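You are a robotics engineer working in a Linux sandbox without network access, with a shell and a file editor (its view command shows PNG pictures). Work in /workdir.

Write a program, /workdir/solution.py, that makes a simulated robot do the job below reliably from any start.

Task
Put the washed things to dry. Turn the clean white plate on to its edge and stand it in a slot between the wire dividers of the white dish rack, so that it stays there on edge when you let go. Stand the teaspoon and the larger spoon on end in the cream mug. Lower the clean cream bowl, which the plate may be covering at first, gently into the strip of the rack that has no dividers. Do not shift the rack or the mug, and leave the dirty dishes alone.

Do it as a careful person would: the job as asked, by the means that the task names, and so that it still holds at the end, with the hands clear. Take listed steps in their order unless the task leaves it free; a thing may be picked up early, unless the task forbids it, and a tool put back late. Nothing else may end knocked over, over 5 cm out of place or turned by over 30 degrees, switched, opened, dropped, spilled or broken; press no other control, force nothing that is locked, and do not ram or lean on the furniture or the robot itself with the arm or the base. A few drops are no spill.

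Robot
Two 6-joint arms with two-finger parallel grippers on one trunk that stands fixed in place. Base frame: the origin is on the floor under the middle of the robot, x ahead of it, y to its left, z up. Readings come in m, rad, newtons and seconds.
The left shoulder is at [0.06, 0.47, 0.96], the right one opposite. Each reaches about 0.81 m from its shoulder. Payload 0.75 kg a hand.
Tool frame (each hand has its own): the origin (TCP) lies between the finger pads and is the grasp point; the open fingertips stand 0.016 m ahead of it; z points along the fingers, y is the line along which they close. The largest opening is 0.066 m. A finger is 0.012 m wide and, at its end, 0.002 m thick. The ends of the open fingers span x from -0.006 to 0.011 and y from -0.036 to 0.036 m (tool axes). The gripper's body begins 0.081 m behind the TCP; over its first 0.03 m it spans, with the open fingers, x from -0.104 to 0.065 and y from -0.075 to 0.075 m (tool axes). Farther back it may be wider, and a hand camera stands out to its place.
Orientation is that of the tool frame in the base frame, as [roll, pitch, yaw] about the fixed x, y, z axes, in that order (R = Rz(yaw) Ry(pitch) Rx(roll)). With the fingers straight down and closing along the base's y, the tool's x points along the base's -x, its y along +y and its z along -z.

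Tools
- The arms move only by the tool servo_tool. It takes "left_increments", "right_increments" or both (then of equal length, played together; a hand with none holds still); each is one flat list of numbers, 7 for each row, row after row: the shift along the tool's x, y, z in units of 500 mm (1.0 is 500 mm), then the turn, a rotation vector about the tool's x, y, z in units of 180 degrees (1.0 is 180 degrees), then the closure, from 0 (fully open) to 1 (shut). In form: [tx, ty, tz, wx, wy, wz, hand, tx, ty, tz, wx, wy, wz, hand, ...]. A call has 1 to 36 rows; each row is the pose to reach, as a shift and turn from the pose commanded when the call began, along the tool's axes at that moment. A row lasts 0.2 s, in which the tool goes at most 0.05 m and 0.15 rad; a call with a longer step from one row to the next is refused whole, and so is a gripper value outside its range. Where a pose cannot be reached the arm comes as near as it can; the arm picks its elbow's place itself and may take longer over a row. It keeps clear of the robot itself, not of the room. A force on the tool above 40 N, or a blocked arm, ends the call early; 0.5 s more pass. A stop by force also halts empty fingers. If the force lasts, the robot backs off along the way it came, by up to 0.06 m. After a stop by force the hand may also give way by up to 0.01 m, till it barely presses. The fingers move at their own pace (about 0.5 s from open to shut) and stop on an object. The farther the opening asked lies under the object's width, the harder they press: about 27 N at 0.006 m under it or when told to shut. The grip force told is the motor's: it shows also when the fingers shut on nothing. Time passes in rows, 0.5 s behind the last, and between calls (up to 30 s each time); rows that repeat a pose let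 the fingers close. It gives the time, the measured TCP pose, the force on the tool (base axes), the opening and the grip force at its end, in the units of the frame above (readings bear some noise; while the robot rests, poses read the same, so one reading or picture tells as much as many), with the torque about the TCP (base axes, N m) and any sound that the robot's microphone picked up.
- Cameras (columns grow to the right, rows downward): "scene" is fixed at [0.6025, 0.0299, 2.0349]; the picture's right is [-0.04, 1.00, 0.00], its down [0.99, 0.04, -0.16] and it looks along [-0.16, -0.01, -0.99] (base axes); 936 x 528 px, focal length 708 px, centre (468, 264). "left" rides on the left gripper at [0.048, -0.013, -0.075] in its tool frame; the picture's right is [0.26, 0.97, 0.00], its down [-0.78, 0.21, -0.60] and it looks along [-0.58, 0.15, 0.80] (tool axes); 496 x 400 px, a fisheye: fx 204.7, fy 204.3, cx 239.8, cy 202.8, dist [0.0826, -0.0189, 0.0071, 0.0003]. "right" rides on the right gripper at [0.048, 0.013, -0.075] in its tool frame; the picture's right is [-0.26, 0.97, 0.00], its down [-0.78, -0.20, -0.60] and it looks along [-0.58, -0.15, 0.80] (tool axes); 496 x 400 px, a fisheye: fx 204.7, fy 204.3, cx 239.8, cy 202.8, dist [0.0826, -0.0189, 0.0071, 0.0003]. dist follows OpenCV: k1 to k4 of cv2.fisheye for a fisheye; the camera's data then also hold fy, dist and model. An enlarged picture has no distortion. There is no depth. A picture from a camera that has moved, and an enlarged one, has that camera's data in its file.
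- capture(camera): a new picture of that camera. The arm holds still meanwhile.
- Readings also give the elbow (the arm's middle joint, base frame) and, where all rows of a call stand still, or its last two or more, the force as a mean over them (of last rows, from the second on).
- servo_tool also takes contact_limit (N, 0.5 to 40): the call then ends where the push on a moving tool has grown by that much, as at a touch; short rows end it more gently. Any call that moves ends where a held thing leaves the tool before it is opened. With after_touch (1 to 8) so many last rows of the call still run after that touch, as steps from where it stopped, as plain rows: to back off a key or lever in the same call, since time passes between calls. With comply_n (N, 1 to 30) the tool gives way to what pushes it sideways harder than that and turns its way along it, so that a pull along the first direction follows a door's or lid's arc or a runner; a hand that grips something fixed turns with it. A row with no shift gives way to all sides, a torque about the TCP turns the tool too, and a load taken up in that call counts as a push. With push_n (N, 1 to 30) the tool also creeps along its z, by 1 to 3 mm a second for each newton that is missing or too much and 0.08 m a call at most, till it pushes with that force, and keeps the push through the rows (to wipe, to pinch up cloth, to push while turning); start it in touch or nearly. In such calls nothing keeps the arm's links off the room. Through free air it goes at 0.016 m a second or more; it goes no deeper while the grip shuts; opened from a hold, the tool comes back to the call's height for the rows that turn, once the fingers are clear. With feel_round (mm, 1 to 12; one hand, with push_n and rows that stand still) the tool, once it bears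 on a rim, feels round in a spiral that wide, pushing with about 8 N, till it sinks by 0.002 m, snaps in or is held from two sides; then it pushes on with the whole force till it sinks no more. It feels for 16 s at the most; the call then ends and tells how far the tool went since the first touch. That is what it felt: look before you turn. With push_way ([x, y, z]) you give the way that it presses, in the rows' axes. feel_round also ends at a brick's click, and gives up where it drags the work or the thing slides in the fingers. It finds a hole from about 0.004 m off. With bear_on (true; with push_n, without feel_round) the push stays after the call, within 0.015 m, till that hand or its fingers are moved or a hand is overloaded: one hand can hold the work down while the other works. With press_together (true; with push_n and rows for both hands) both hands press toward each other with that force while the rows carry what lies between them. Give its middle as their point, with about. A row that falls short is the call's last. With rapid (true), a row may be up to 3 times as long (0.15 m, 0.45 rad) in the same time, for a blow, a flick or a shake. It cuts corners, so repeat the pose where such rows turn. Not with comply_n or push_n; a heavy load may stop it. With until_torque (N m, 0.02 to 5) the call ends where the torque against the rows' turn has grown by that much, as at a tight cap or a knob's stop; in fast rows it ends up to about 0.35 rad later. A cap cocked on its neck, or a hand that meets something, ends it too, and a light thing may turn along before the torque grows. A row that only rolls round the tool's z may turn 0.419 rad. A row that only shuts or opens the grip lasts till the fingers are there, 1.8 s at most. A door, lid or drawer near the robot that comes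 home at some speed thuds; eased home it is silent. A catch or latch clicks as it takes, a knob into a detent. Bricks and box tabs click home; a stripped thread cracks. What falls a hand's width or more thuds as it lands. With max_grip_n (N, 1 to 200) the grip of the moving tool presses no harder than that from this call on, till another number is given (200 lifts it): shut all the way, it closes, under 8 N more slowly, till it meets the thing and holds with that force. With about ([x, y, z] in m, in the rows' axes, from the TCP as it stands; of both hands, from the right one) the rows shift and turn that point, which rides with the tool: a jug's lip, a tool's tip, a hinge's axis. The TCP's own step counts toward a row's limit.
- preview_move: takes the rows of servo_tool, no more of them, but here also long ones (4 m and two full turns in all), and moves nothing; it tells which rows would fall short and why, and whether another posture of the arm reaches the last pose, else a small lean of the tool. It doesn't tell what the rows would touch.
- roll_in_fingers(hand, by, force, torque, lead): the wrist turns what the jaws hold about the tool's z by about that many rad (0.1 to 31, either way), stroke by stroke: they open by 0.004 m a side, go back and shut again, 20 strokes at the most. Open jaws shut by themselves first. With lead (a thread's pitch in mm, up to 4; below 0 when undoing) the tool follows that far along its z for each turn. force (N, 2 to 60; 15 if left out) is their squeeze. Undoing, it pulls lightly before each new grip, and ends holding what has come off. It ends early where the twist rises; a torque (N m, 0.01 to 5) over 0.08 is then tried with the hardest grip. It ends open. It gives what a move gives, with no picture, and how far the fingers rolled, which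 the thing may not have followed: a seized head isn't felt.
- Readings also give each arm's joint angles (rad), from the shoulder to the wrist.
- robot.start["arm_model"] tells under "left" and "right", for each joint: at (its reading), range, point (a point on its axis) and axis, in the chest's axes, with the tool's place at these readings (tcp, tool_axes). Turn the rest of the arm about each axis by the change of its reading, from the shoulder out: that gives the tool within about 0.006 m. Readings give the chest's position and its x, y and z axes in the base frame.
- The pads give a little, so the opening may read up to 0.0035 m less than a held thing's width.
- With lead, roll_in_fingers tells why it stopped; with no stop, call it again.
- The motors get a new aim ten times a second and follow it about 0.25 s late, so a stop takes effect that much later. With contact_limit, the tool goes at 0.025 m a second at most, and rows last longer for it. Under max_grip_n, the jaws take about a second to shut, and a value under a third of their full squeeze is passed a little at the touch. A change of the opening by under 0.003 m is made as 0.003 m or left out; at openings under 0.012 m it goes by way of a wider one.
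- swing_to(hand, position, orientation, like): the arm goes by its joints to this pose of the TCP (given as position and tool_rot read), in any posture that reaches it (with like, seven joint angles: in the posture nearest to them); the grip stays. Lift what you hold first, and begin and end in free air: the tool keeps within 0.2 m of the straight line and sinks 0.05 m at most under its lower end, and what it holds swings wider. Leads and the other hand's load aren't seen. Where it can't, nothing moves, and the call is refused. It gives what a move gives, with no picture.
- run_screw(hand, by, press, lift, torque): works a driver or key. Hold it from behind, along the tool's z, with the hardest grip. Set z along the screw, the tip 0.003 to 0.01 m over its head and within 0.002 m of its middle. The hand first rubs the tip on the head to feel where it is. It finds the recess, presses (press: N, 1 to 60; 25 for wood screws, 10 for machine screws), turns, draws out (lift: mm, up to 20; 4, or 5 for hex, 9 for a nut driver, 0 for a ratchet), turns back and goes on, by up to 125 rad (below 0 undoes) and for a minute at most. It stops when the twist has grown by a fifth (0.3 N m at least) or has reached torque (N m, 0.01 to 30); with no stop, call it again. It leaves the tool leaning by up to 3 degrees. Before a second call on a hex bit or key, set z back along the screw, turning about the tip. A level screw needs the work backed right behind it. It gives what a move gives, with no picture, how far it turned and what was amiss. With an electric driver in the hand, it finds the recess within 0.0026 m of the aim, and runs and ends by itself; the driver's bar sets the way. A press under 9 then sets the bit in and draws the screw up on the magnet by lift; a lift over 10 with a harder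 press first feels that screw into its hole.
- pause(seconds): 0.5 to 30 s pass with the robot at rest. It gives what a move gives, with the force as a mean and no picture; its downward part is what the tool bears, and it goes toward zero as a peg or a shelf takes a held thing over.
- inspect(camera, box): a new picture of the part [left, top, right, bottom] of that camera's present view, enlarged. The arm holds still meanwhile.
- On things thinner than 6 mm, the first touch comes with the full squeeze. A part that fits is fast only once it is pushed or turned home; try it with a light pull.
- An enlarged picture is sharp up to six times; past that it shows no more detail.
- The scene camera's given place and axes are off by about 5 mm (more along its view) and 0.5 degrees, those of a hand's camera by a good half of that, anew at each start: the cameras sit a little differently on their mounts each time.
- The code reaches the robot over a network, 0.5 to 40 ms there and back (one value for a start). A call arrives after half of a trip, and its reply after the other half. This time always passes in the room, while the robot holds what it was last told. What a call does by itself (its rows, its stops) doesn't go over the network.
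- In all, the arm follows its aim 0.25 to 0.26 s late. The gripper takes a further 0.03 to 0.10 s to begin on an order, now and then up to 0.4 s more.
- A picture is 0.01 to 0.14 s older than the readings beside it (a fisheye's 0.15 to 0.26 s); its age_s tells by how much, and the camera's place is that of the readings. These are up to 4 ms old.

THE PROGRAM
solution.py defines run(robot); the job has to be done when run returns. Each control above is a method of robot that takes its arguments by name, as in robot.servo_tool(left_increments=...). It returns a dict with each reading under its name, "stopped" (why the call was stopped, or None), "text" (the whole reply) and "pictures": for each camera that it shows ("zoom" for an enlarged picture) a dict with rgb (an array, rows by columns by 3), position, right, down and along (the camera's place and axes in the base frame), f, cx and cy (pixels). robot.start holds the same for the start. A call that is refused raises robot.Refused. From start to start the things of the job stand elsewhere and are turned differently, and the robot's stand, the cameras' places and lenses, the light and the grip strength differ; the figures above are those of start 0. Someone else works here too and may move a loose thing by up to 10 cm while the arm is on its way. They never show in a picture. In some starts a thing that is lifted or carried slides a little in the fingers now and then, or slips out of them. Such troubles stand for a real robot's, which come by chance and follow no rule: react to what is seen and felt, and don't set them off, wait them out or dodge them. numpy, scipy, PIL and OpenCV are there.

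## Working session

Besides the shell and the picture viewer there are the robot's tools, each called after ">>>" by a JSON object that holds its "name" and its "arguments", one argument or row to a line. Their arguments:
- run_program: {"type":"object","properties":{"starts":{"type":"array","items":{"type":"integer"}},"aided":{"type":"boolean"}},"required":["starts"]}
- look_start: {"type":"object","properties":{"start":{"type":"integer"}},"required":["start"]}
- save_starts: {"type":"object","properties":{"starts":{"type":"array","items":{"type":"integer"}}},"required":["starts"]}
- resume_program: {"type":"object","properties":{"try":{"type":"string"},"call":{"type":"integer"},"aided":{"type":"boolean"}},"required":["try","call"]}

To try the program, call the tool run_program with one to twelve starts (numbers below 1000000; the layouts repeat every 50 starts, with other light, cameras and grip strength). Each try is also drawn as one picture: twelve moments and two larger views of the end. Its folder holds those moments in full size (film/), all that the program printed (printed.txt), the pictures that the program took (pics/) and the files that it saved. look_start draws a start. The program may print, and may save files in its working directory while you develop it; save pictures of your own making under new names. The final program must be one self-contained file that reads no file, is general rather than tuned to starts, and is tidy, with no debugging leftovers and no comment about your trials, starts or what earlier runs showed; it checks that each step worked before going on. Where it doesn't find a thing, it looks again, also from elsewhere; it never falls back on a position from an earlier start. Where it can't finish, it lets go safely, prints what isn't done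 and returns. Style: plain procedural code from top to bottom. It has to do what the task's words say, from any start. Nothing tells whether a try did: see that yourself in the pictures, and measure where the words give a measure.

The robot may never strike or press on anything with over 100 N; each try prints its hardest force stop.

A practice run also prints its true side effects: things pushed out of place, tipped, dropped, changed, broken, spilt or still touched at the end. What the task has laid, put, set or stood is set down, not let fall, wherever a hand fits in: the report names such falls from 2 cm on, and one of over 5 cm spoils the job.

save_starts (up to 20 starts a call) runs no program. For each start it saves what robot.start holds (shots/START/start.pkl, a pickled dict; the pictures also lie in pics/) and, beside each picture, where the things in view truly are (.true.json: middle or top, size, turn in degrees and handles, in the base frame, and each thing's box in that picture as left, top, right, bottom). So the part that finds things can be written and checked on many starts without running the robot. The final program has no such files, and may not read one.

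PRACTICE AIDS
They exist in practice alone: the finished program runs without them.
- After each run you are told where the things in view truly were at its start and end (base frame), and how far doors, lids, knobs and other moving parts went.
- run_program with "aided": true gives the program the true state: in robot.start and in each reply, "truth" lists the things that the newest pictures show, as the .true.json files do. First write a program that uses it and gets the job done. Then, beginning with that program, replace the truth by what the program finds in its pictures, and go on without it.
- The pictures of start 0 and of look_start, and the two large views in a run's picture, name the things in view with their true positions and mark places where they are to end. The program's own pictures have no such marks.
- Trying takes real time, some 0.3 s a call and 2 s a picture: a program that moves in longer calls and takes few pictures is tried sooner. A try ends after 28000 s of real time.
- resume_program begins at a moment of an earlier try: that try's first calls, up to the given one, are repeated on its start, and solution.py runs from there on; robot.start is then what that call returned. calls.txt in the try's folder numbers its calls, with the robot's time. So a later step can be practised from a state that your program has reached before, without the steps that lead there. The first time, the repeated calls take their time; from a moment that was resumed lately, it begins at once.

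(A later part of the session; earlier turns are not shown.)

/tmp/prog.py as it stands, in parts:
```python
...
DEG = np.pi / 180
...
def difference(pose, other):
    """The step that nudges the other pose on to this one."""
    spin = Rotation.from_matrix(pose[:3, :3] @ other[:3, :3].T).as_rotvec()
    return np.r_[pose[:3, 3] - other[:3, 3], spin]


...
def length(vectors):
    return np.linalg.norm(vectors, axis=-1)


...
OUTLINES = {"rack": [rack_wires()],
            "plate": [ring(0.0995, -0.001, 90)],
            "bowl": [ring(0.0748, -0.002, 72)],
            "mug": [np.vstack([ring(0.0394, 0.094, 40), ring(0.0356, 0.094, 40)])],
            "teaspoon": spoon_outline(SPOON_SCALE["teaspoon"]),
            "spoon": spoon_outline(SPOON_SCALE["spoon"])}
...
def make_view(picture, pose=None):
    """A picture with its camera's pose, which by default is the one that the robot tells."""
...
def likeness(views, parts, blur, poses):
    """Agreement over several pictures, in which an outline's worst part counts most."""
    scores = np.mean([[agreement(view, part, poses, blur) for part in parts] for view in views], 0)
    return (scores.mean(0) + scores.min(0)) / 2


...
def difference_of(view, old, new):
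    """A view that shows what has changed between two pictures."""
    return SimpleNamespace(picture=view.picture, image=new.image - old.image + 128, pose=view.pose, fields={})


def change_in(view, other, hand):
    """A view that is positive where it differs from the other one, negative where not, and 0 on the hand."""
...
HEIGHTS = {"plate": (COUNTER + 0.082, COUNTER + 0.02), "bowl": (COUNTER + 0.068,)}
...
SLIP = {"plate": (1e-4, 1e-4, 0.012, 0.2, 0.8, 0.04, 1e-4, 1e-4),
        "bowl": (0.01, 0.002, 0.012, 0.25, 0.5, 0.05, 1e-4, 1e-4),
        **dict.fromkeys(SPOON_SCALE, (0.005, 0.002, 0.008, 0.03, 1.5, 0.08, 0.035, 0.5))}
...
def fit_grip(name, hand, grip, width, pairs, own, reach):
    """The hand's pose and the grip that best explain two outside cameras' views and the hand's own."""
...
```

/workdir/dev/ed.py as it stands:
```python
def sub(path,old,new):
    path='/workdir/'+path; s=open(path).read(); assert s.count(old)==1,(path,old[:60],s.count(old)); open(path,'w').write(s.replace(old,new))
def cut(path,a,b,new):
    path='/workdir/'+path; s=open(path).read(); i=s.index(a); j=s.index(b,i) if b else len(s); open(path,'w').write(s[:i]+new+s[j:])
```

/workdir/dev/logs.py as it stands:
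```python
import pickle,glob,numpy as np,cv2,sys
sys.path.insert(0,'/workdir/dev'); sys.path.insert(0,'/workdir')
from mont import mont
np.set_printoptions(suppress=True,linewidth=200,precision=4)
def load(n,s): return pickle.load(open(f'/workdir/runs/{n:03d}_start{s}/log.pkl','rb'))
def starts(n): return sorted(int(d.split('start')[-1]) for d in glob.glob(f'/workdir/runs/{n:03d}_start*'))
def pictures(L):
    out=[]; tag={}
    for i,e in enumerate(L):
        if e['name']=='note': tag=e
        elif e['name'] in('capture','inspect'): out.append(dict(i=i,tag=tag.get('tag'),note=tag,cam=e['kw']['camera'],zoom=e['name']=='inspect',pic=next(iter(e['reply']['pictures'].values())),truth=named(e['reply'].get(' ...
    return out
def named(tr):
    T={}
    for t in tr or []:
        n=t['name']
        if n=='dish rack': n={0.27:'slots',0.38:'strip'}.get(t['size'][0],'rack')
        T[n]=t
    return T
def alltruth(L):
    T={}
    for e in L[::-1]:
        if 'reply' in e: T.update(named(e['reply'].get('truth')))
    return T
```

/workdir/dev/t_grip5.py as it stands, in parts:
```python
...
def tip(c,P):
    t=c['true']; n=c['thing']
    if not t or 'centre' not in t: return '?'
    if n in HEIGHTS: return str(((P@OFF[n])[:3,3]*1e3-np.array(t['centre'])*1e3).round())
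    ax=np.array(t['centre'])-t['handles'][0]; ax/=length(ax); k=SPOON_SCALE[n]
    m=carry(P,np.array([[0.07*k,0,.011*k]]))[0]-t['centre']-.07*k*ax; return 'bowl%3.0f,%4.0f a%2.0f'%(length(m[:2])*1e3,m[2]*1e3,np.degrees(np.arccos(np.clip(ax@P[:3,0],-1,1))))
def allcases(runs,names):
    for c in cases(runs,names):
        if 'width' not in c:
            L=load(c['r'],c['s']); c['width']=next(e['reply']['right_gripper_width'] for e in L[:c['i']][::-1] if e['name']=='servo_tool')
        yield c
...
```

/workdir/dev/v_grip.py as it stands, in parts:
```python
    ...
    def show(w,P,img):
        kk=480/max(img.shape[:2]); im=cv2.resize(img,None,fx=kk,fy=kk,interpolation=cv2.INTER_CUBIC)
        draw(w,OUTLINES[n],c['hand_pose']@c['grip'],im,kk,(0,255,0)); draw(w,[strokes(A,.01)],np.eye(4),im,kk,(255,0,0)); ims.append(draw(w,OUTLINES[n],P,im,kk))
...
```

```bash
cd /workdir; cut -c1-150 runs/032_start61/out.txt | head -120
```

```text
3 rack 0.80 [0.415 0.051 0.895] [ 0.9 -2.2]
7   glance l orient 0.63 8mm 2.7deg
13   glance r orient 0.83 5mm 2.9deg
18   glance l find 0.62 3mm 1.3deg
23   glance l find 0.58 11mm 0.7deg
29   glance l find 0.59 7mm 1.0deg
31  recognise plate 3 best 0.64 other 0.22 [0.462 0.327 0.984] tilt 0 err [ 5 -5  2]
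31  recognise bowl 3 best 0.00 other 0.44 NONE askew 0.25
31 choose 0.007 [ 0.01  0.34 -0.17  0.    0.    0.19  1.92  0.21  0.   -0.81]
36   glance l pick 0.03
36  sight plate 0.35 False [0. 0. 0.] 0deg err [ 5 -5  2]
Trouble: the plate is not where it was
43   glance l find 0.60 6mm 0.6deg
48   glance l find 0.58 8mm 0.6deg
53   glance l find 0.60 3mm 0.7deg
55  recognise plate 3 best 0.66 other 0.30 [0.461 0.328 0.984] tilt 0 err [ 4 -4  2]
55  recognise bowl 3 best 0.00 other 0.31 NONE askew 0.34
55 choose 0.007 [-0.01  0.34 -0.17  0.    0.   -0.03  1.94  0.2   0.   -0.06]
61   glance l pick 0.02
61  sight plate 0.33 False [0. 0. 0.] 0deg err [ 4 -4  2]
Trouble: the plate is not where it was
68   glance l find 0.59 4mm 0.3deg
73   glance l find 0.58 4mm 0.9deg
78   glance l find 0.59 2mm 0.7deg
80  recognise plate 3 best 0.66 other 0.24 [0.46  0.326 0.984] tilt 0 err [ 3 -6  2]
80  recognise bowl 3 best 0.00 other 0.31 NONE askew 0.32
80 choose 0.016 [ 0.14  0.34  0.04  0.08  0.    8.46  1.77  0.    0.   -0.22]
86   glance l pick 0.04
86  sight plate 0.39 False [0. 0. 0.] 0deg err [ 3 -6  2]
Trouble: the plate is not where it was
93   glance l find 0.60 8mm 0.6deg
98   glance l find 0.59 7mm 0.4deg
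103   glance l find 0.60 2mm 0.6deg
105  recognise plate 3 best 0.69 other 0.31 [0.461 0.327 0.984] tilt 0 err [ 4 -5  2]
105  recognise bowl 3 best 0.00 other 0.31 NONE askew 0.34
105 choose 0.012 [ 0.08  0.34 -0.04  0.    0.    1.17  1.89  0.13  0.   -0.65]
111   glance l pick 0.04
111  sight plate 0.28 False [0. 0. 0.] 0deg err [ 4 -5  2]
Trouble: the plate is not where it was
118   glance l find 0.60 4mm 0.2deg
123   glance l find 0.60 6mm 0.7deg
128   glance l find 0.60 2mm 1.0deg
130  recognise plate 3 best 0.65 other 0.32 [0.459 0.327 0.984] tilt 0 err [ 2 -5  2]
130  recognise bowl 3 best 0.00 other 0.26 NONE askew 0.33
130 choose 0.007 [-0.05  0.34 -0.17  0.    0.    0.26  1.98  0.2   0.   -0.43]
136   glance l pick 0.03
136  sight plate 0.31 False [0. 0. 0.] 0deg err [ 2 -5  2]
Trouble: the plate is not where it was
143   glance l find 0.60 3mm 0.3deg
148   glance l find 0.57 5mm 0.8deg
153   glance l find 0.60 3mm 0.6deg
155  recognise plate 3 best 0.66 other 0.32 [0.459 0.327 0.984] tilt 0 err [ 2 -5  2]
155  recognise bowl 3 best 0.00 other 0.30 NONE askew 0.34
155 choose 0.007 [-0.07  0.34 -0.17  0.    0.   -0.36  1.99  0.21  0.   -1.  ]
161   glance l pick 0.03
161  sight plate 0.33 False [0. 0. 0.] 0deg err [ 2 -5  2]
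Trouble: the plate is not where it was
168   glance l find 0.61 4mm 0.4deg
173   glance l find 0.58 5mm 0.6deg
178   glance l find 0.59 3mm 0.9deg
180  recognise plate 3 best 0.67 other 0.24 [0.46  0.326 0.984] tilt 0 err [ 3 -5  2]
180  recognise bowl 3 best 0.00 other 0.31 NONE askew 0.33
180 choose 0.007 [ 0.01  0.34 -0.17  0.    0.    0.36  1.92  0.2   0.   -0.93]
186   glance l pick 0.02
186  sight plate 0.34 False [0. 0. 0.] 0deg err [ 3 -5  2]
Trouble: the plate is not where it was
193   glance l find 0.61 5mm 0.4deg
198   glance l find 0.57 4mm 0.6deg
203   glance l find 0.60 2mm 0.6deg
205  recognise plate 3 best 0.68 other 0.31 [0.458 0.327 0.984] tilt 0 err [ 2 -5  2]
205  recognise bowl 3 best 0.00 other 0.25 NONE askew 0.34
205 choose 0.015 [ 0.13  0.34  0.02  0.    0.    8.45  1.72  0.    0.   -0.56]
211   glance l pick 0.03
211  sight plate 0.41 True [  4. -12.  18.] 0deg err [  6 -18  20]
211 choose 0.007 [-0.05  0.34 -0.17  0.    0.   -0.01  1.98  0.21  0.   -0.88]
215   glance l pick 0.04
215  sight plate 0.72 True [-14. -11.   6.] 0deg err [ -9 -28  26]
215 choose 0.017 [-0.15  0.34 -0.17  0.44  0.   -0.48  2.07  0.21  0.   -0.03]
221   glance l pick 0.06
221  sight plate 0.49 True [11. 17. -4.] 0deg err [  2 -12  22]
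225  sight plate 0.59 True [ 7.  1. -8.] 0deg err [  9 -11  14]
235  short pick [ 1.  0. -0.] w 0.0359
244 choose 0.006 [ 0.13  2.07  0.21  0.   -0.18]
253   glance r watch 0.73 8mm 1.1deg
255   glance l line_up 0.55 5mm 1.0deg
265  grip plate 0.29 [0. 0. 0.] [-0. -0.  0.] hand [0. 0. 0.] err [ 1 -9  2]
266 choose 0.005 [-0.35  2.07  0.21  0.   -0.64]
271   glance r watch 0.76 3mm 0.2deg
273   glance l line_up 0.53 4mm 0.3deg
283  grip plate 0.26 [0. 0. 0.] [-0. -0.  0.] hand [0. 0. 0.] err [  0 -15   2]
284 choose 0.006 [-0.49  2.07  0.21  0.   -0.13]
289   glance r watch 0.74 4mm 0.3deg
291   glance l line_up 0.50 3mm 0.4deg
301  grip plate 0.26 [ 7. -0.  7.] [ -1. -45.   2.] hand [-3. -3.  2.] err [-14 -73  43]
301 choose 0.056 [ 0.86 -3.72  0.21  0.   -0.44]
302 choose 0.015 [8.19 1.81 0.   0.   0.07]
Trouble: the left arm found no clear route
303 choose 0.015 [8.14 1.81 0.   0.   0.2 ]
Trouble: the left arm found no clear route
Trouble: the left arm has no room where it is to go
Trouble: the left arm has no room where it is to go
Trouble: the left arm has no room where it is to go
Trouble: the left arm has no room where it is to go
Trouble: the left arm has no room where it is to go
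Trouble: the left arm has no room where it is to go
Trouble: the left arm has no room where it is to go
Trouble: the left arm has no room where it is to go
Trouble: the left arm has no room where it is to go
Trouble: the left arm has no room where it is to go
Trouble: the left arm has no room where it is to go
Trouble: the left arm has no room where it is to go
Trouble: the left arm has no room where it is to go
Trouble: the left arm has no room where it is to go
Trouble: the left arm has no room where it is to go
Trouble: the left arm has no room where it is to go
Trouble: the left arm has no room where it is to go
Trouble: the left arm has no room where it is to go
Trouble: the left arm has no room where it is to go
Trouble: the left arm has no room where it is to go
Not put to dry: plate, teaspoon, spoon, bowl
```

View /workdir/runs/032_start61/film.png

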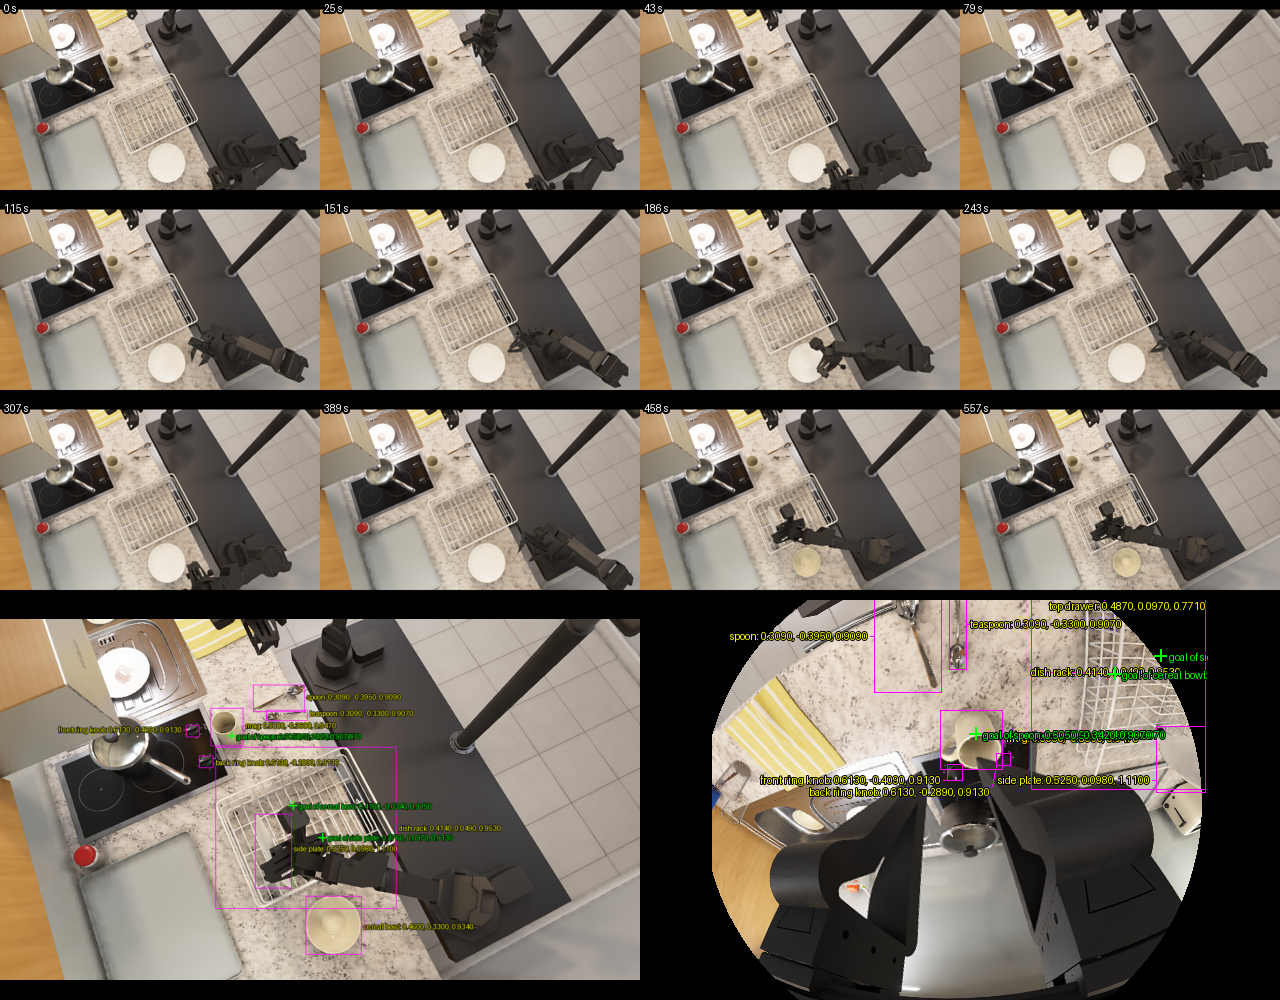

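```bash
cd /workdir && cat dev/show.py; python3 dev/show.py 32 61 35,60,214,224 2>&1 | tail -3
```

```text
"""show.py run start i1,i2,.. | tag [-raw]: the logged pictures with believed outlines (held thing: as believed next)"""
import sys; sys.path.insert(0,'/workdir/dev')
from t_hand import *
def views(L):
    for p in pictures(L):
        n=p['note']
        if p['cam']=='scene' or 'mount' not in n: continue
        p['view']=make_view(p['pic'],n['hand']@n['mount']); yield p
if __name__=='__main__':
    ims=[];lab=[]; W=640
    for s in sys.argv[2].split(','):
      L=load(int(sys.argv[1]),int(s)); sel=sys.argv[3].split(',')
      for p in views(L):
        if not any((t==str(p['i'])) if t.isdigit() else t in p['tag'] for t in sel): continue
        n=p['note']; v=p['view']; k=W/max(v.image.shape[:2]); im=cv2.resize(v.picture['rgb'][:,:,::-1].copy(),None,fx=k,fy=k,interpolation=cv2.INTER_CUBIC); th=dict(n['things'])
        nx=next((e for e in L[p['i']:] if e['name']=='note' and 'things' in e and not e['tag'].startswith(p['tag'][:8])),n); th=dict(nx['things']) if '-next' in sys.argv else th
        h=[e for e in L[:p['i']] if e['name']=='servo_tool' and 'held' in e][-1:]; g=next((e for e in L[p['i']:] if 'held' in e),None)
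        if h and g and 'line_up' in p['tag']:
            o=[e['hand'] for e in L[L.index(h[0]) if 0 else max(i for i,e in enumerate(L[:p['i']]) if e is h[0]):p['i']] if e['name']=='note' and e.get('holds')]
            th[g['held'][0]]=(o[-1] if o else h[0]['held'][1])@(g if '-next' in sys.argv else h[0])['held'][2]
        if '-raw' not in sys.argv:
          for nm,pose in th.items():
            if nm!='rack' or '-rack' in sys.argv: draw(v,OUTLINES[nm],pose,im,k)
        ims.append(im); lab.append('%s #%d %s %s'%(s,p['i'],p['cam'][0],p['tag'].split('<')[0]))
    ims=ims[:9]; mont(ims,'/workdir/view/a.png',min(3,len(ims)) if len(ims)!=4 else 2,1 if len(ims)<5 else .75,lab)
```

View /workdir/view/a.png

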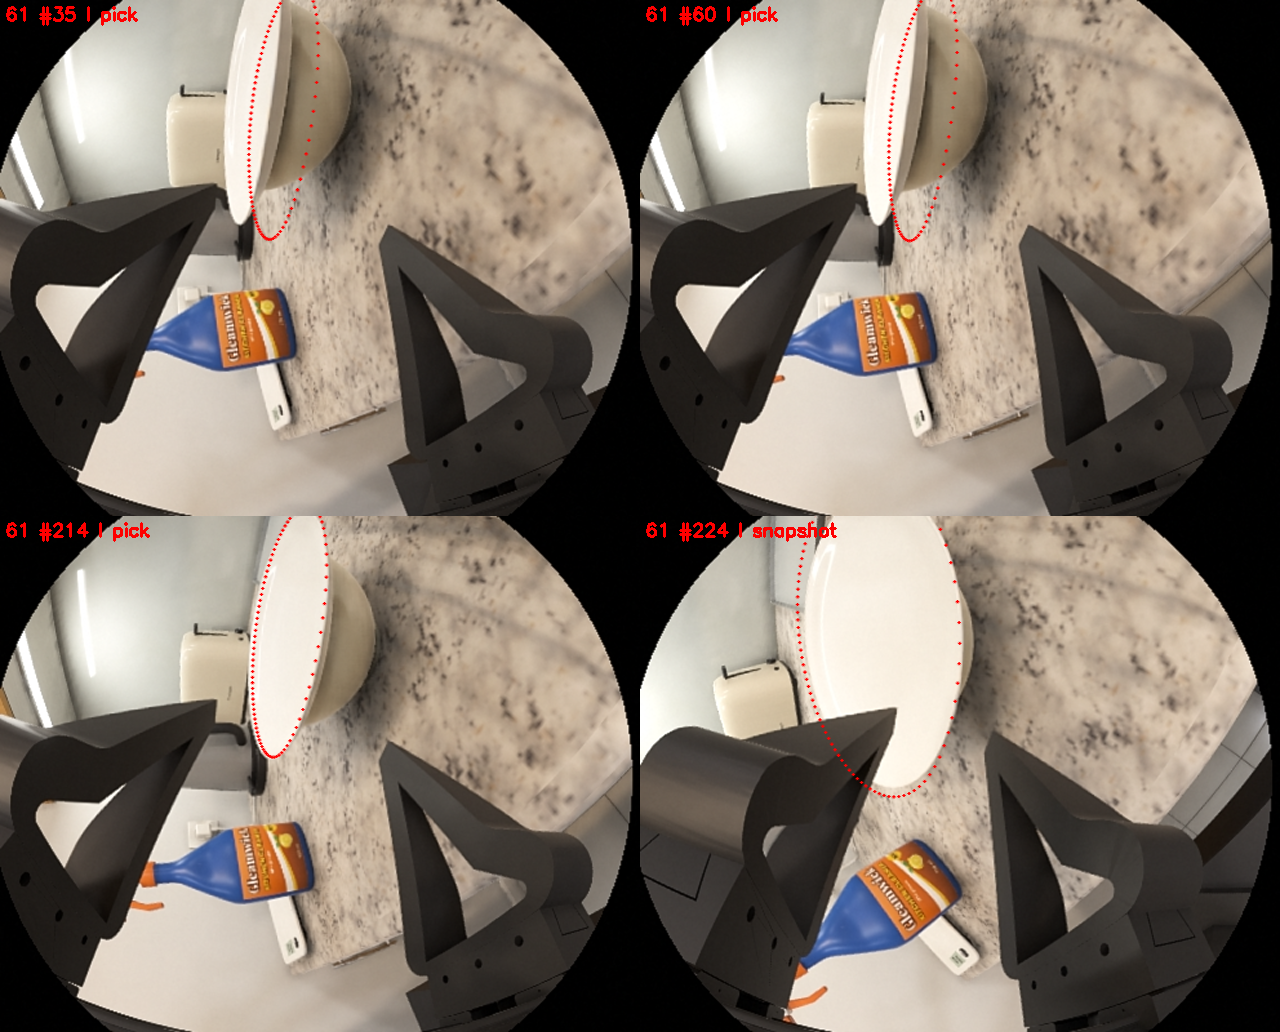

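```bash
cd /workdir && cat dev/t_hand.py | head -40; cat dev/t_rack3.py; cat > /tmp/a.py <<'E'
import sys; sys.path.insert(0,'/workdir/dev')
from t_hand import *
L=load(32,61)
seen=set()
for e in L:
    for t in (e.get('reply',{}).get('truth') or []):
        if 'rack' in t.get('name','') :
            k=str({a:b for a,b in t.items() if a!='box'})
            if k[:90] not in seen: seen.add(k[:90]); print(k[:400])
for i,e in enumerate(L[:70]):
    if e['name']=='note' and 'error' in e: print(i,e['tag'][:20],(e['error'][:6]/DEG).round(1),(e['error'][6:]*1000).round())
E
python3 /tmp/a.py | head -40
```

```text
import sys,time; sys.path.insert(0,'/workdir/dev')
from logs import *; import build; S=build.module(); globals().update({k:v for k,v in vars(S).items() if k[0]!='_'})
def draw(v,parts,pose,im=None,k=2,col=(0,0,255)):
    if im is None: im=cv2.resize(v.picture['rgb'][:,:,::-1].copy(),None,fx=k,fy=k,interpolation=cv2.INTER_CUBIC)
    for p in parts:
        u=pixels_of(v,carry(pose,p.mean(1)))
        for z in u: cv2.circle(im,(int((z.real+.5)*k*16-8),int((z.imag+.5)*k*16-8)),16,col,-1,cv2.LINE_AA,4)
    return im
if __name__=='__main__':
  n=int(sys.argv[1]); ims=[]
  for s in starts(n):
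    L=load(n,s); P=pictures(L); d=L[0]['reply']
    v=make_view(d['pictures']['scene']); z=make_view(P[0]['pic'])
    C=scan(z,'rack',.9,(.25,.7,-.35,.35),.004,np.arange(0,360,2)*DEG)
    R=[fit([z],OUTLINES['rack'],lambda x:nudge(c,x.T),[.02,.02,.02,.1,.1,.05],2,1500,80) for c in C]; rack,sc=max(R,key=lambda r:r[1])
    print(s,'scene',rack[:3,3],np.degrees(rack[2,:2]),np.round([r[1] for r in R],2))
    for h in('left','right'):
        arm=SimpleNamespace(side=h); take_reading(arm,d); m=calibrate_mount(arm,d['pictures'][h])
        for p in P:
            if p['cam']!=h or p['zoom']: continue
            rd=p['note']['read']; v=make_view(p['pic'],m); out=[]
            for rep in range(3):
                t=time.time()
                T,sc=fit([v],OUTLINES['rack'],lambda x:np.linalg.inv(nudge(rd,x.T))@rack,[.02]*3+[.12]*3,1.5,12000,80)
                e=difference(rack@np.linalg.inv(T),rd); print('  ',p['tag'],round(sc,2),(e[:3]*1000).round(1),np.degrees(e[3:]).round(1),'%.1f'%(time.time()-t),end='')
            print(); ims.append(draw(v,OUTLINES['rack'],T)[:480])
  mont(ims[:12],'/workdir/view/a.png',3,.65)
"""find_rack on saved starts, zoom emulated by upsampling"""
import sys; sys.path.insert(0,'/workdir/dev')
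from t_plan import *
class Fake:
    def __init__(s,d): s.start=d
    def inspect(s,camera,box):
        p=s.start['pictures'][camera]; l,t,r,b=box; k=min(936/(r-l),528/(b-t)); cx,cy=(l+r)/2,(t+b)/2
        M=np.array([[k,0,468-k*cx+.5*k-.5],[0,k,264-k*cy+.5*k-.5]]); q=dict(p); q['rgb']=cv2.warpAffine(p['rgb'],M,(936,528),flags=cv2.INTER_CUBIC)
        q['f']=p['f']*k; q['cx']=468+k*(p['cx']-cx); q['cy']=264+k*(p['cy']-cy)
        if 'fy' in q: q['fy']*=k
        return {'pictures':{'zoom':q}}
def one(s):
    d=pickle.load(open(f'/workdir/shots/{s}/start.pkl','rb')); T=poses_of(truth(s)); w=SimpleNamespace(robot=Fake(d),things={},arms=[],middle=np.array([.42,0,.9])); sc=[]; f=S.fit_rack
    def g(*a): r=f(*a); sc.append(r); return r
    S.fit_rack=g; t=time.time()
    try: S.find_rack(w)
    except Trouble: return '%3d FAIL'%s
    finally: S.fit_rack=f
    P=w.things['rack']; e=difference(P,T['rack']) if 'rack' in T else np.zeros(6); good=[length(difference(p,sc[-1][0])[:3])<.02 and length(difference(p,sc[-1][0])[3:])<.1 for p,_ in sc[:-1]]
    return '%3d cam%s %.2f/%.2f n%d(%d) e%s %s'%(s,np.round(d['pictures']['scene']['position'],1),max(v for (p,v),k in zip(sc,good) if k),max([v for (p,v),k in zip(sc,good) if not k]+[0]),sum(good),sum(good[:4]),(e[:2]*1e3).round().astype(int),(e[3:]/DEG).round().astype(int))
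if __name__=='__main__':
    from multiprocessing import Pool
    t=time.time(); R=Pool(2).map(one,eval(sys.argv[1]))
    for a,b in zip(R[::2],R[1::2]): print(a,' ||',b)
    print((time.time()-t)*2/len(R))
{'name': 'dish rack', 'top': [0.376, 0.097, 0.913], 'size': [0.27, 0.096], 'yaw': 0.0}
{'name': 'dish rack', 'top': [0.416, -0.034, 0.915], 'size': [0.38, 0.134], 'yaw': 0.0}
{'name': 'dish rack', 'centre': [0.414, 0.049, 0.953], 'size': [0.42, 0.32, 0.125], 'yaw': 0.0, 'tilt': 3, 'foot_top_z': [0.88, 1.027]}
5 orient<get_bearings< [0. 0. 0. 0. 0. 0.] [0. 0. 0.]
11 orient<get_bearings< [0. 0. 0. 0. 0. 0.] [0. 0. 0.]
16 find<move_to_place<p [-0.1 -0.  -0.1  0.7  2.5  1.3] [  4. -15.   6.]
18 find<move_to_place<p [-0.1 -0.2 -0.3  1.5  1.7  1.1] [  2. -15.   7.]
21 find<move_to_place<p [-0.1 -0.2 -0.3  1.5  1.7  1.1] [  2. -15.   7.]
23 find<move_to_place<p [-0.  -0.3 -0.6  1.4  1.6  0.8] [ 5. -8. 12.]
27 find<move_to_place<p [-0.  -0.3 -0.6  1.4  1.6  0.8] [ 5. -8. 12.]
29 find<move_to_place<p [-0.1 -0.1 -0.5  1.7  2.1  1. ] [  3. -13.  10.]
34 pick<move_to_place<p [-0.1 -0.1 -0.5  1.7  2.1  1. ] [  3. -13.  10.]
41 find<move_to_place<p [-0.1 -0.1 -0.5  1.7  2.1  1. ] [  3. -13.  10.]
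43 find<move_to_place<p [-0.1  0.  -0.2  1.2  1.7  1.1] [  4. -12.   7.]
46 find<move_to_place<p [-0.1  0.  -0.2  1.2  1.7  1.1] [  4. -12.   7.]
48 find<move_to_place<p [-0.1 -0.2 -0.6  1.6  1.9  0.9] [  5. -11.  12.]
51 find<move_to_place<p [-0.1 -0.2 -0.6  1.6  1.9  0.9] [  5. -11.  12.]
53 find<move_to_place<p [-0.1 -0.1 -0.5  1.6  2.2  1.2] [  5. -12.  11.]
59 pick<move_to_place<p [-0.1 -0.1 -0.5  1.6  2.2  1.2] [  5. -12.  11.]
66 find<move_to_place<p [-0.1 -0.1 -0.5  1.6  2.2  1.2] [  5. -12.  11.]
68 find<move_to_place<p [-0.1  0.  -0.4  1.4  2.   1.3] [  5. -14.   9.]
```

```bash
cd /workdir && cat dev/v_grip.py dev/t_grip5.py dev/t_sight3.py; python3 dev/v_grip.py 32 61:0 61:2 2>&1 | tail
```

```text
"""v_grip.py run s:k ... : draws spoon fits: green before, red fitted, blue true axis"""
import sys; sys.path.insert(0,'/workdir/dev')
from t_grip5 import *
ims=[]
for arg in sys.argv[2:]:
    s,k=map(int,arg.split(':')); c=next(c for c in allcases([int(sys.argv[1])],None) if c['s']==s and c['k']==k); n=c['thing']
    pairs=[[make_view(*v) for v in p] for p in c['pairs']]; own=make_view(*c['own'])
    h,g,v=fit_grip(n,c['hand_pose'],c['grip'],c['width'],pairs,own,c['reach']); print(arg,'%.2f'%v,tip(c,c['fix']@h@g),c['true'])
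    t=c['true']; ax=np.array(t['centre'])-t['handles'][0]; ax/=length(ax); A=carry(np.linalg.inv(c['fix']),t['centre']+np.outer([-.09,.09],ax)*SPOON_SCALE.get(n,1))
    def show(w,P,img):
        kk=480/max(img.shape[:2]); im=cv2.resize(img,None,fx=kk,fy=kk,interpolation=cv2.INTER_CUBIC)
        draw(w,OUTLINES[n],c['hand_pose']@c['grip'],im,kk,(0,255,0)); draw(w,[strokes(A,.01)],np.eye(4),im,kk,(255,0,0)); ims.append(draw(w,OUTLINES[n],P,im,kk))
    for w,P in((pairs[0][1],h@g),(pairs[1][1],h@g),(own,c['hand_pose']@g)): show(w,P,w.picture['rgb'][:,:,::-1].copy())
    if len(sys.argv)==3:
        for w,o in((pairs[0][1],pairs[0][0]),(pairs[1][1],pairs[1][0]),(pairs[0][0],pairs[0][1])):
            show(w,h@g,cv2.cvtColor(np.uint8((change_in(w,o,c['hand_pose']).image+.4)*255),cv2.COLOR_GRAY2BGR))
mont(ims,'/workdir/view/a.png',3,1)
"""t_grip5.py "[runs]" [dish] : replays fit_grip as it is in src"""
import sys; sys.path.insert(0,'/workdir/dev')
from t_grip import *
def tip(c,P):
    t=c['true']; n=c['thing']
    if not t or 'centre' not in t: return '?'
    if n in HEIGHTS: return str(((P@OFF[n])[:3,3]*1e3-np.array(t['centre'])*1e3).round())
    ax=np.array(t['centre'])-t['handles'][0]; ax/=length(ax); k=SPOON_SCALE[n]
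    m=carry(P,np.array([[0.07*k,0,.011*k]]))[0]-t['centre']-.07*k*ax; return 'bowl%3.0f,%4.0f a%2.0f'%(length(m[:2])*1e3,m[2]*1e3,np.degrees(np.arccos(np.clip(ax@P[:3,0],-1,1))))
def allcases(runs,names):
    for c in cases(runs,names):
        if 'width' not in c:
            L=load(c['r'],c['s']); c['width']=next(e['reply']['right_gripper_width'] for e in L[:c['i']][::-1] if e['name']=='servo_tool')
        yield c
def one(c):
    pairs=[[make_view(*v) for v in p] for p in c['pairs']]; own=make_view(*c['own']); n=c['thing']; t=time.time()
    if 'blind' in sys.argv: pairs[1][0].image=pairs[1][1].image
    h,g,v=fit_grip(n,c['hand_pose'],c['grip'],c['width'],pairs,own,c['reach'] if n in HEIGHTS else .015); d=difference(g,c['grip'])
    return '%d:%3d:%d %s w%4.1f '%(c['r'],c['s'],c['k'],n[:3],c['width']*1e3)+tip(c,c['fix']@c['hand_pose']@c['grip'])+' -> %.2f '%v+tip(c,c['fix']@h@g)+' rot %s'%(d[3:]/DEG).round().astype(int)
if __name__=='__main__':
    from multiprocessing import Pool
    print('\n'.join(Pool(2).map(one,list(allcases(eval(sys.argv[1]),HEIGHTS if 'dish' in sys.argv else SPOON_SCALE)))))
"""bowl sights replayed with free height"""
import sys; sys.path.insert(0,'/workdir/dev')
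from show import *
def one(a):
    r,s=a; L=load(r,s); out=[]; P=[p for p in views(L) if p['tag'].startswith(('pick','glance<pick')) and p['cam']=='left']
    for p in P:
        n=p['note']
        if 'bowl' not in n['things'] or n['things']['plate'][2,2]>.5: continue
        B=n['things']['bowl']; sc=partial(likeness,[p['view']],OUTLINES['bowl'],1.0); first='hand0' in n; reach=.018 if first else .008
        a,b=refine(sc,'bowl',B,reach,.002),refine(sc,'bowl',B,reach,reach)
        out.append('%s %.2f/%.2f z%+.0f'%('A' if first else 'b',a[1],b[1],(b[0][2,3]-B[2,3])*1e3))
    # true depth of the grip
    h=[e for e in L if 'held' in e and e['held'][0]=='bowl' and 'pick' in e['held'][3] and named(e['reply'].get('truth')).get('cereal bowl')]
    d=''
    if h:
        e=h[0]; d='dz %+.0f'%(((e['held'][1]@e['held'][2])[2,3]-.034-named(e['reply']['truth'])['cereal bowl']['centre'][2])*1e3)
    return '%d:%d %s %s'%(r,s,' | '.join(out),d)
if __name__=='__main__':
    from multiprocessing import Pool
    for x in Pool(2).map(one,[(r,s) for r in eval(sys.argv[1]) for s in starts(r)]): print(x)
61:0 0.29 [ -8. -60.  34.] {'name': 'side plate', 'centre': [0.524, 0.095, 1.115], 'size': [0.2, 0.197, 0.02], 'yaw': 85.0, 'tilt': 101, 'foot_top_z': [0.985, 1.244]}
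Traceback (most recent call last):
  File "/workdir/dev/v_grip.py", line 9, in <module>
    t=c['true']; ax=np.array(t['centre'])-t['handles'][0]; ax/=length(ax); A=carry(np.linalg.inv(c['fix']),t['centre']+np.outer([-.09,.09],ax)*SPOON_SCALE.get(n,1))
                                          ~^^^^^^^^^^^
KeyError: 'handles'
```

View /workdir/view/a.png

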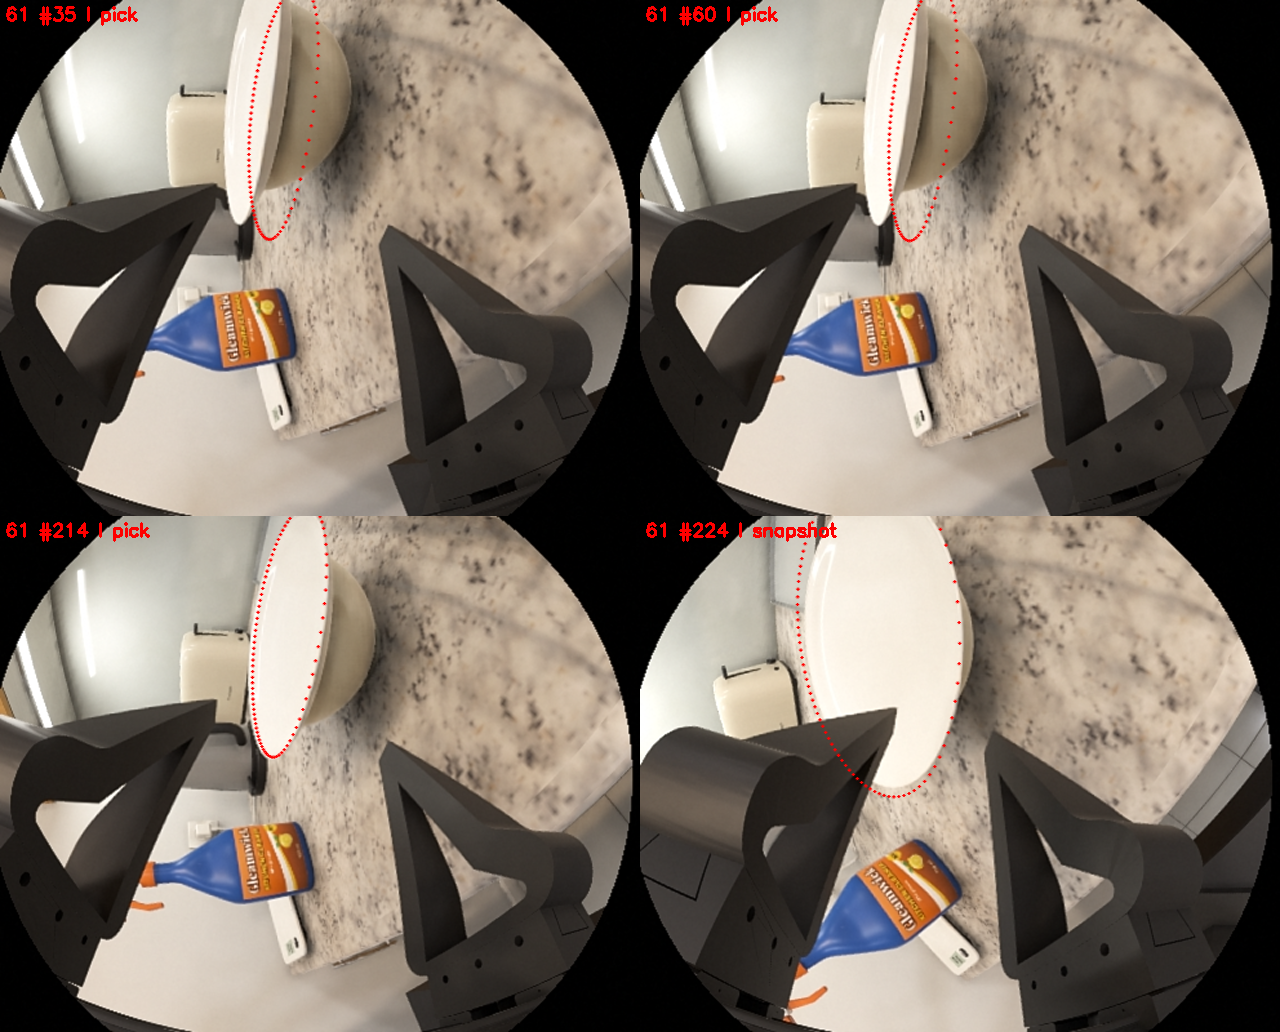

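```bash
cd /workdir && python3 - <<'E'
import sys; sys.path.insert(0,'dev')
from ed import *
sub('dev/v_grip.py',"ax=np.array(t['centre'])-t['handles'][0]; ax/=length(ax)","ax=np.array(t['centre'])-t.get('handles',[[0,0,0]])[0]; ax/=length(ax)")
sub('dev/v_grip.py',"show(w,h@g,cv2.cvtColor(np.uint8((change_in(w,o,c['hand_pose']).image+.4)*255),cv2.COLOR_GRAY2BGR))","show(w,h@g,np.uint8(np.clip(difference_of(w,o,w).image,0,255))[:,:,::-1].copy() if n in HEIGHTS else cv2.cvtColor(np.uint8((change_in(w,o,c['hand_pose']).image+.4)*255),cv2.COLOR_GRAY2BGR))")
E
python3 dev/v_grip.py 32 61:0 2>&1 | tail -3
```

```text
61:0 0.29 [ -8. -60.  34.] {'name': 'side plate', 'centre': [0.524, 0.095, 1.115], 'size': [0.2, 0.197, 0.02], 'yaw': 85.0, 'tilt': 101, 'foot_top_z': [0.985, 1.244]}
```

View /workdir/view/a.png

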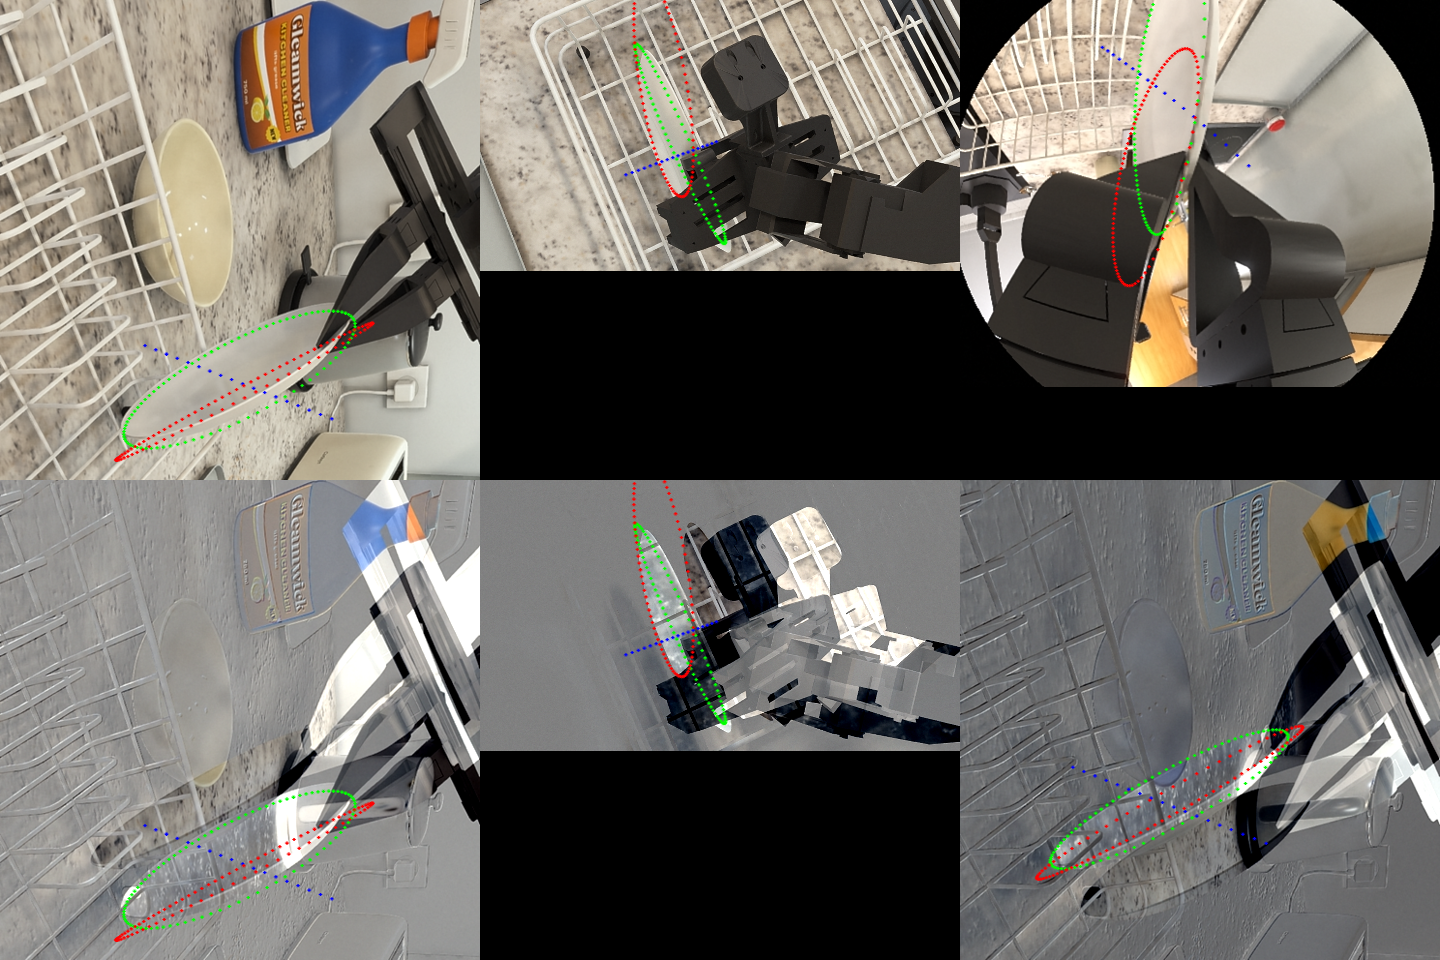

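```bash
cd /workdir && cat dev/t_grip.py | head -30; cat > /tmp/a.py <<'E'
import sys; sys.path.insert(0,'/workdir/dev')
from t_grip5 import *
C=[c for c in allcases([32],['plate']) if c['s']==61]
for c in C:
    pairs=[[make_view(*v) for v in p] for p in c['pairs']]; own=make_view(*c['own'])
    P=c['fix']@c['hand_pose']@c['grip']; print('nominal n',P[:3,2].round(2),'tilt %.0f'%np.degrees(np.arccos(P[2,2])),'az %.0f'%np.degrees(np.arctan2(P[1,2],P[0,2])),c['true']['tilt'],c['true']['yaw'])
    for slip,reach in (((1e-4,1e-4,.012,.2,.25,.04),.005),((1e-4,1e-4,.012,.2,.25,.2),.005),((1e-4,1e-4,.012,.2,.25,.04),.015),((1e-4,1e-4,.012,.2,.25,.2),.015)):
        S.SLIP['plate']=slip+(1e-4,1e-4)
        h,g,v=S.fit_grip('plate',c['hand_pose'],c['grip'],c['width'],pairs,own,reach); P=c['fix']@h@g
        dp=[[difference_of(view,*pair) for view in pair] for pair in pairs]
        print('  ',slip[-1],reach,'%.2f'%v,[round(float(likeness(p,OUTLINES['plate'],3,h@g)[0]),2) for p in dp],round(float(likeness([own],OUTLINES['plate'],1.5,c['hand_pose']@g)[0]),2),tip(c,P),'rot',(difference(g,c['grip'])[3:]/DEG).round(),'hand',(difference(h,c['hand_pose'])[:3]*1e3).round(),'tilt %.0f'%np.degrees(np.arccos(P[2,2])),'az %.0f'%np.degrees(np.arctan2(P[1,2],P[0,2])))
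E
python3 /tmp/a.py
```

```text
"""t_grip.py run start k : draws the k-th grip fit (green: before, red: fitted)"""
import sys; sys.path.insert(0,'/workdir/dev')
from t_hand import *
OFF={'plate':shift(z=-.01),'bowl':shift(z=-.034),'spoon':shift(z=.009),'teaspoon':shift(z=.007)}
def first_fix(L):
    s=next(named(e['reply'].get('truth'))['strip'] for e in L if 'strip' in named(e.get('reply',{}).get('truth'))); r=next(e['things']['rack'] for e in L if 'things' in e)
    return shift(*s['top'][:2],.9)@turn(Z,(s['yaw']+90)*DEG)@shift(.083)@np.linalg.inv(shift(*r[:2,3],.9)@turn(Z,np.arctan2(r[1,0],r[0,0])))
def cases(runs,names=None):
  for r in runs:
    for s in starts(r):
        try: L=load(r,s)
        except Exception: continue
        fix=L[-1].get('fix'); k=0
        if r>=25: fix=first_fix(L)
        for i,e in enumerate(L):
            if e.get('tag')=='fit_grip':
                k+=1
                if names and e['thing'] not in names: continue
                yield dict(e,r=r,s=s,k=k-1,i=i,fix=fix)
def build_views(c):
    pairs=[]
    for p in c['pairs']:
        old,new=[make_view(*v) for v in p]; old.image=new.image=new.image-old.image+128; pairs.append((old,new))
    return pairs,make_view(*c['own'])
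def err(c,P): return ((c['fix']@P@OFF[c['thing']])[:3,3]-c['true']['centre'])*1000
if __name__=='__main__':
    ims=[];lab=[]
    for arg in sys.argv[2:]:
        s,k=map(int,arg.split(':')); c=next(c for c in cases([int(sys.argv[1])]) if c['s']==s and c['k']==k); pairs,own=build_views(c); n=c['thing']
        h,g,v=fit_grip(n,c['hand_pose'],c['grip'],pairs,own,c['reach']); print(arg,n,'%.2f'%v,err(c,c['hand_pose']@c['grip']).round(),err(c,h@g).round(),c['reach'],c['true'].get('tilt'))
nominal n [-0.99 -0.01 -0.17] tilt 100 az -179 101 85.0
   0.04 0.005 0.27 [0.21, 0.17] 0.44 [-1. -3. -0.] rot [1. 2. 2.] hand [-3.  4.  1.] tilt 100 az 179
   0.2 0.005 0.28 [0.16, 0.46] 0.22 [ 9. -7.  1.] rot [-3. -2.  9.] hand [ 0.  3. -0.] tilt 106 az 174
   0.04 0.015 0.29 [0.25, 0.17] 0.44 [ -6. -17.   4.] rot [1. 1. 1.] hand [-9. -7.  7.] tilt 99 az -180
   0.2 0.015 0.29 [0.16, 0.46] 0.24 [ 9. -4. 11.] rot [-3. -4.  8.] hand [2. 9. 9.] tilt 106 az 174
nominal n [-0.98  0.01 -0.17] tilt 100 az 180 101 87.0
   0.04 0.005 0.25 [0.29, 0.12] 0.33 [-1. -2. -1.] rot [0. 5. 2.] hand [-1.  5. -2.] tilt 100 az 180
   0.2 0.005 0.27 [0.17, 0.32] 0.33 [  6. -22.   2.] rot [-3. -6.  3.] hand [ 1.  0. -2.] tilt 105 az 176
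   0.04 0.015 0.27 [0.34, 0.16] 0.32 [-1. -1. -7.] rot [-0.  3.  2.] hand [-5. 11. -3.] tilt 101 az 179
   0.2 0.015 0.27 [0.18, 0.28] 0.34 [  3. -26.  21.] rot [ -3. -14.   4.] hand [-1.  4. 11.] tilt 107 az 174
nominal n [-0.98  0.   -0.18] tilt 100 az 180 99 90.0
   0.04 0.005 0.28 [0.25, 0.21] 0.37 [-4. -2. -1.] rot [ 4. 14.  2.] hand [-5.  5.  1.] tilt 97 az -179
   0.2 0.005 0.29 [0.22, 0.45] 0.19 [10. -4.  2.] rot [-2. 12.  9.] hand [ 2.  1. -2.] tilt 105 az 176
   0.04 0.015 0.30 [0.25, 0.27] 0.39 [-5.  0.  0.] rot [ 4. 12.  1.] hand [-7. 11.  4.] tilt 97 az -179
   0.2 0.015 0.31 [0.23, 0.44] 0.25 [10. -4.  1.] rot [-2.  4.  7.] hand [ 2. 13. -3.] tilt 105 az 176
```

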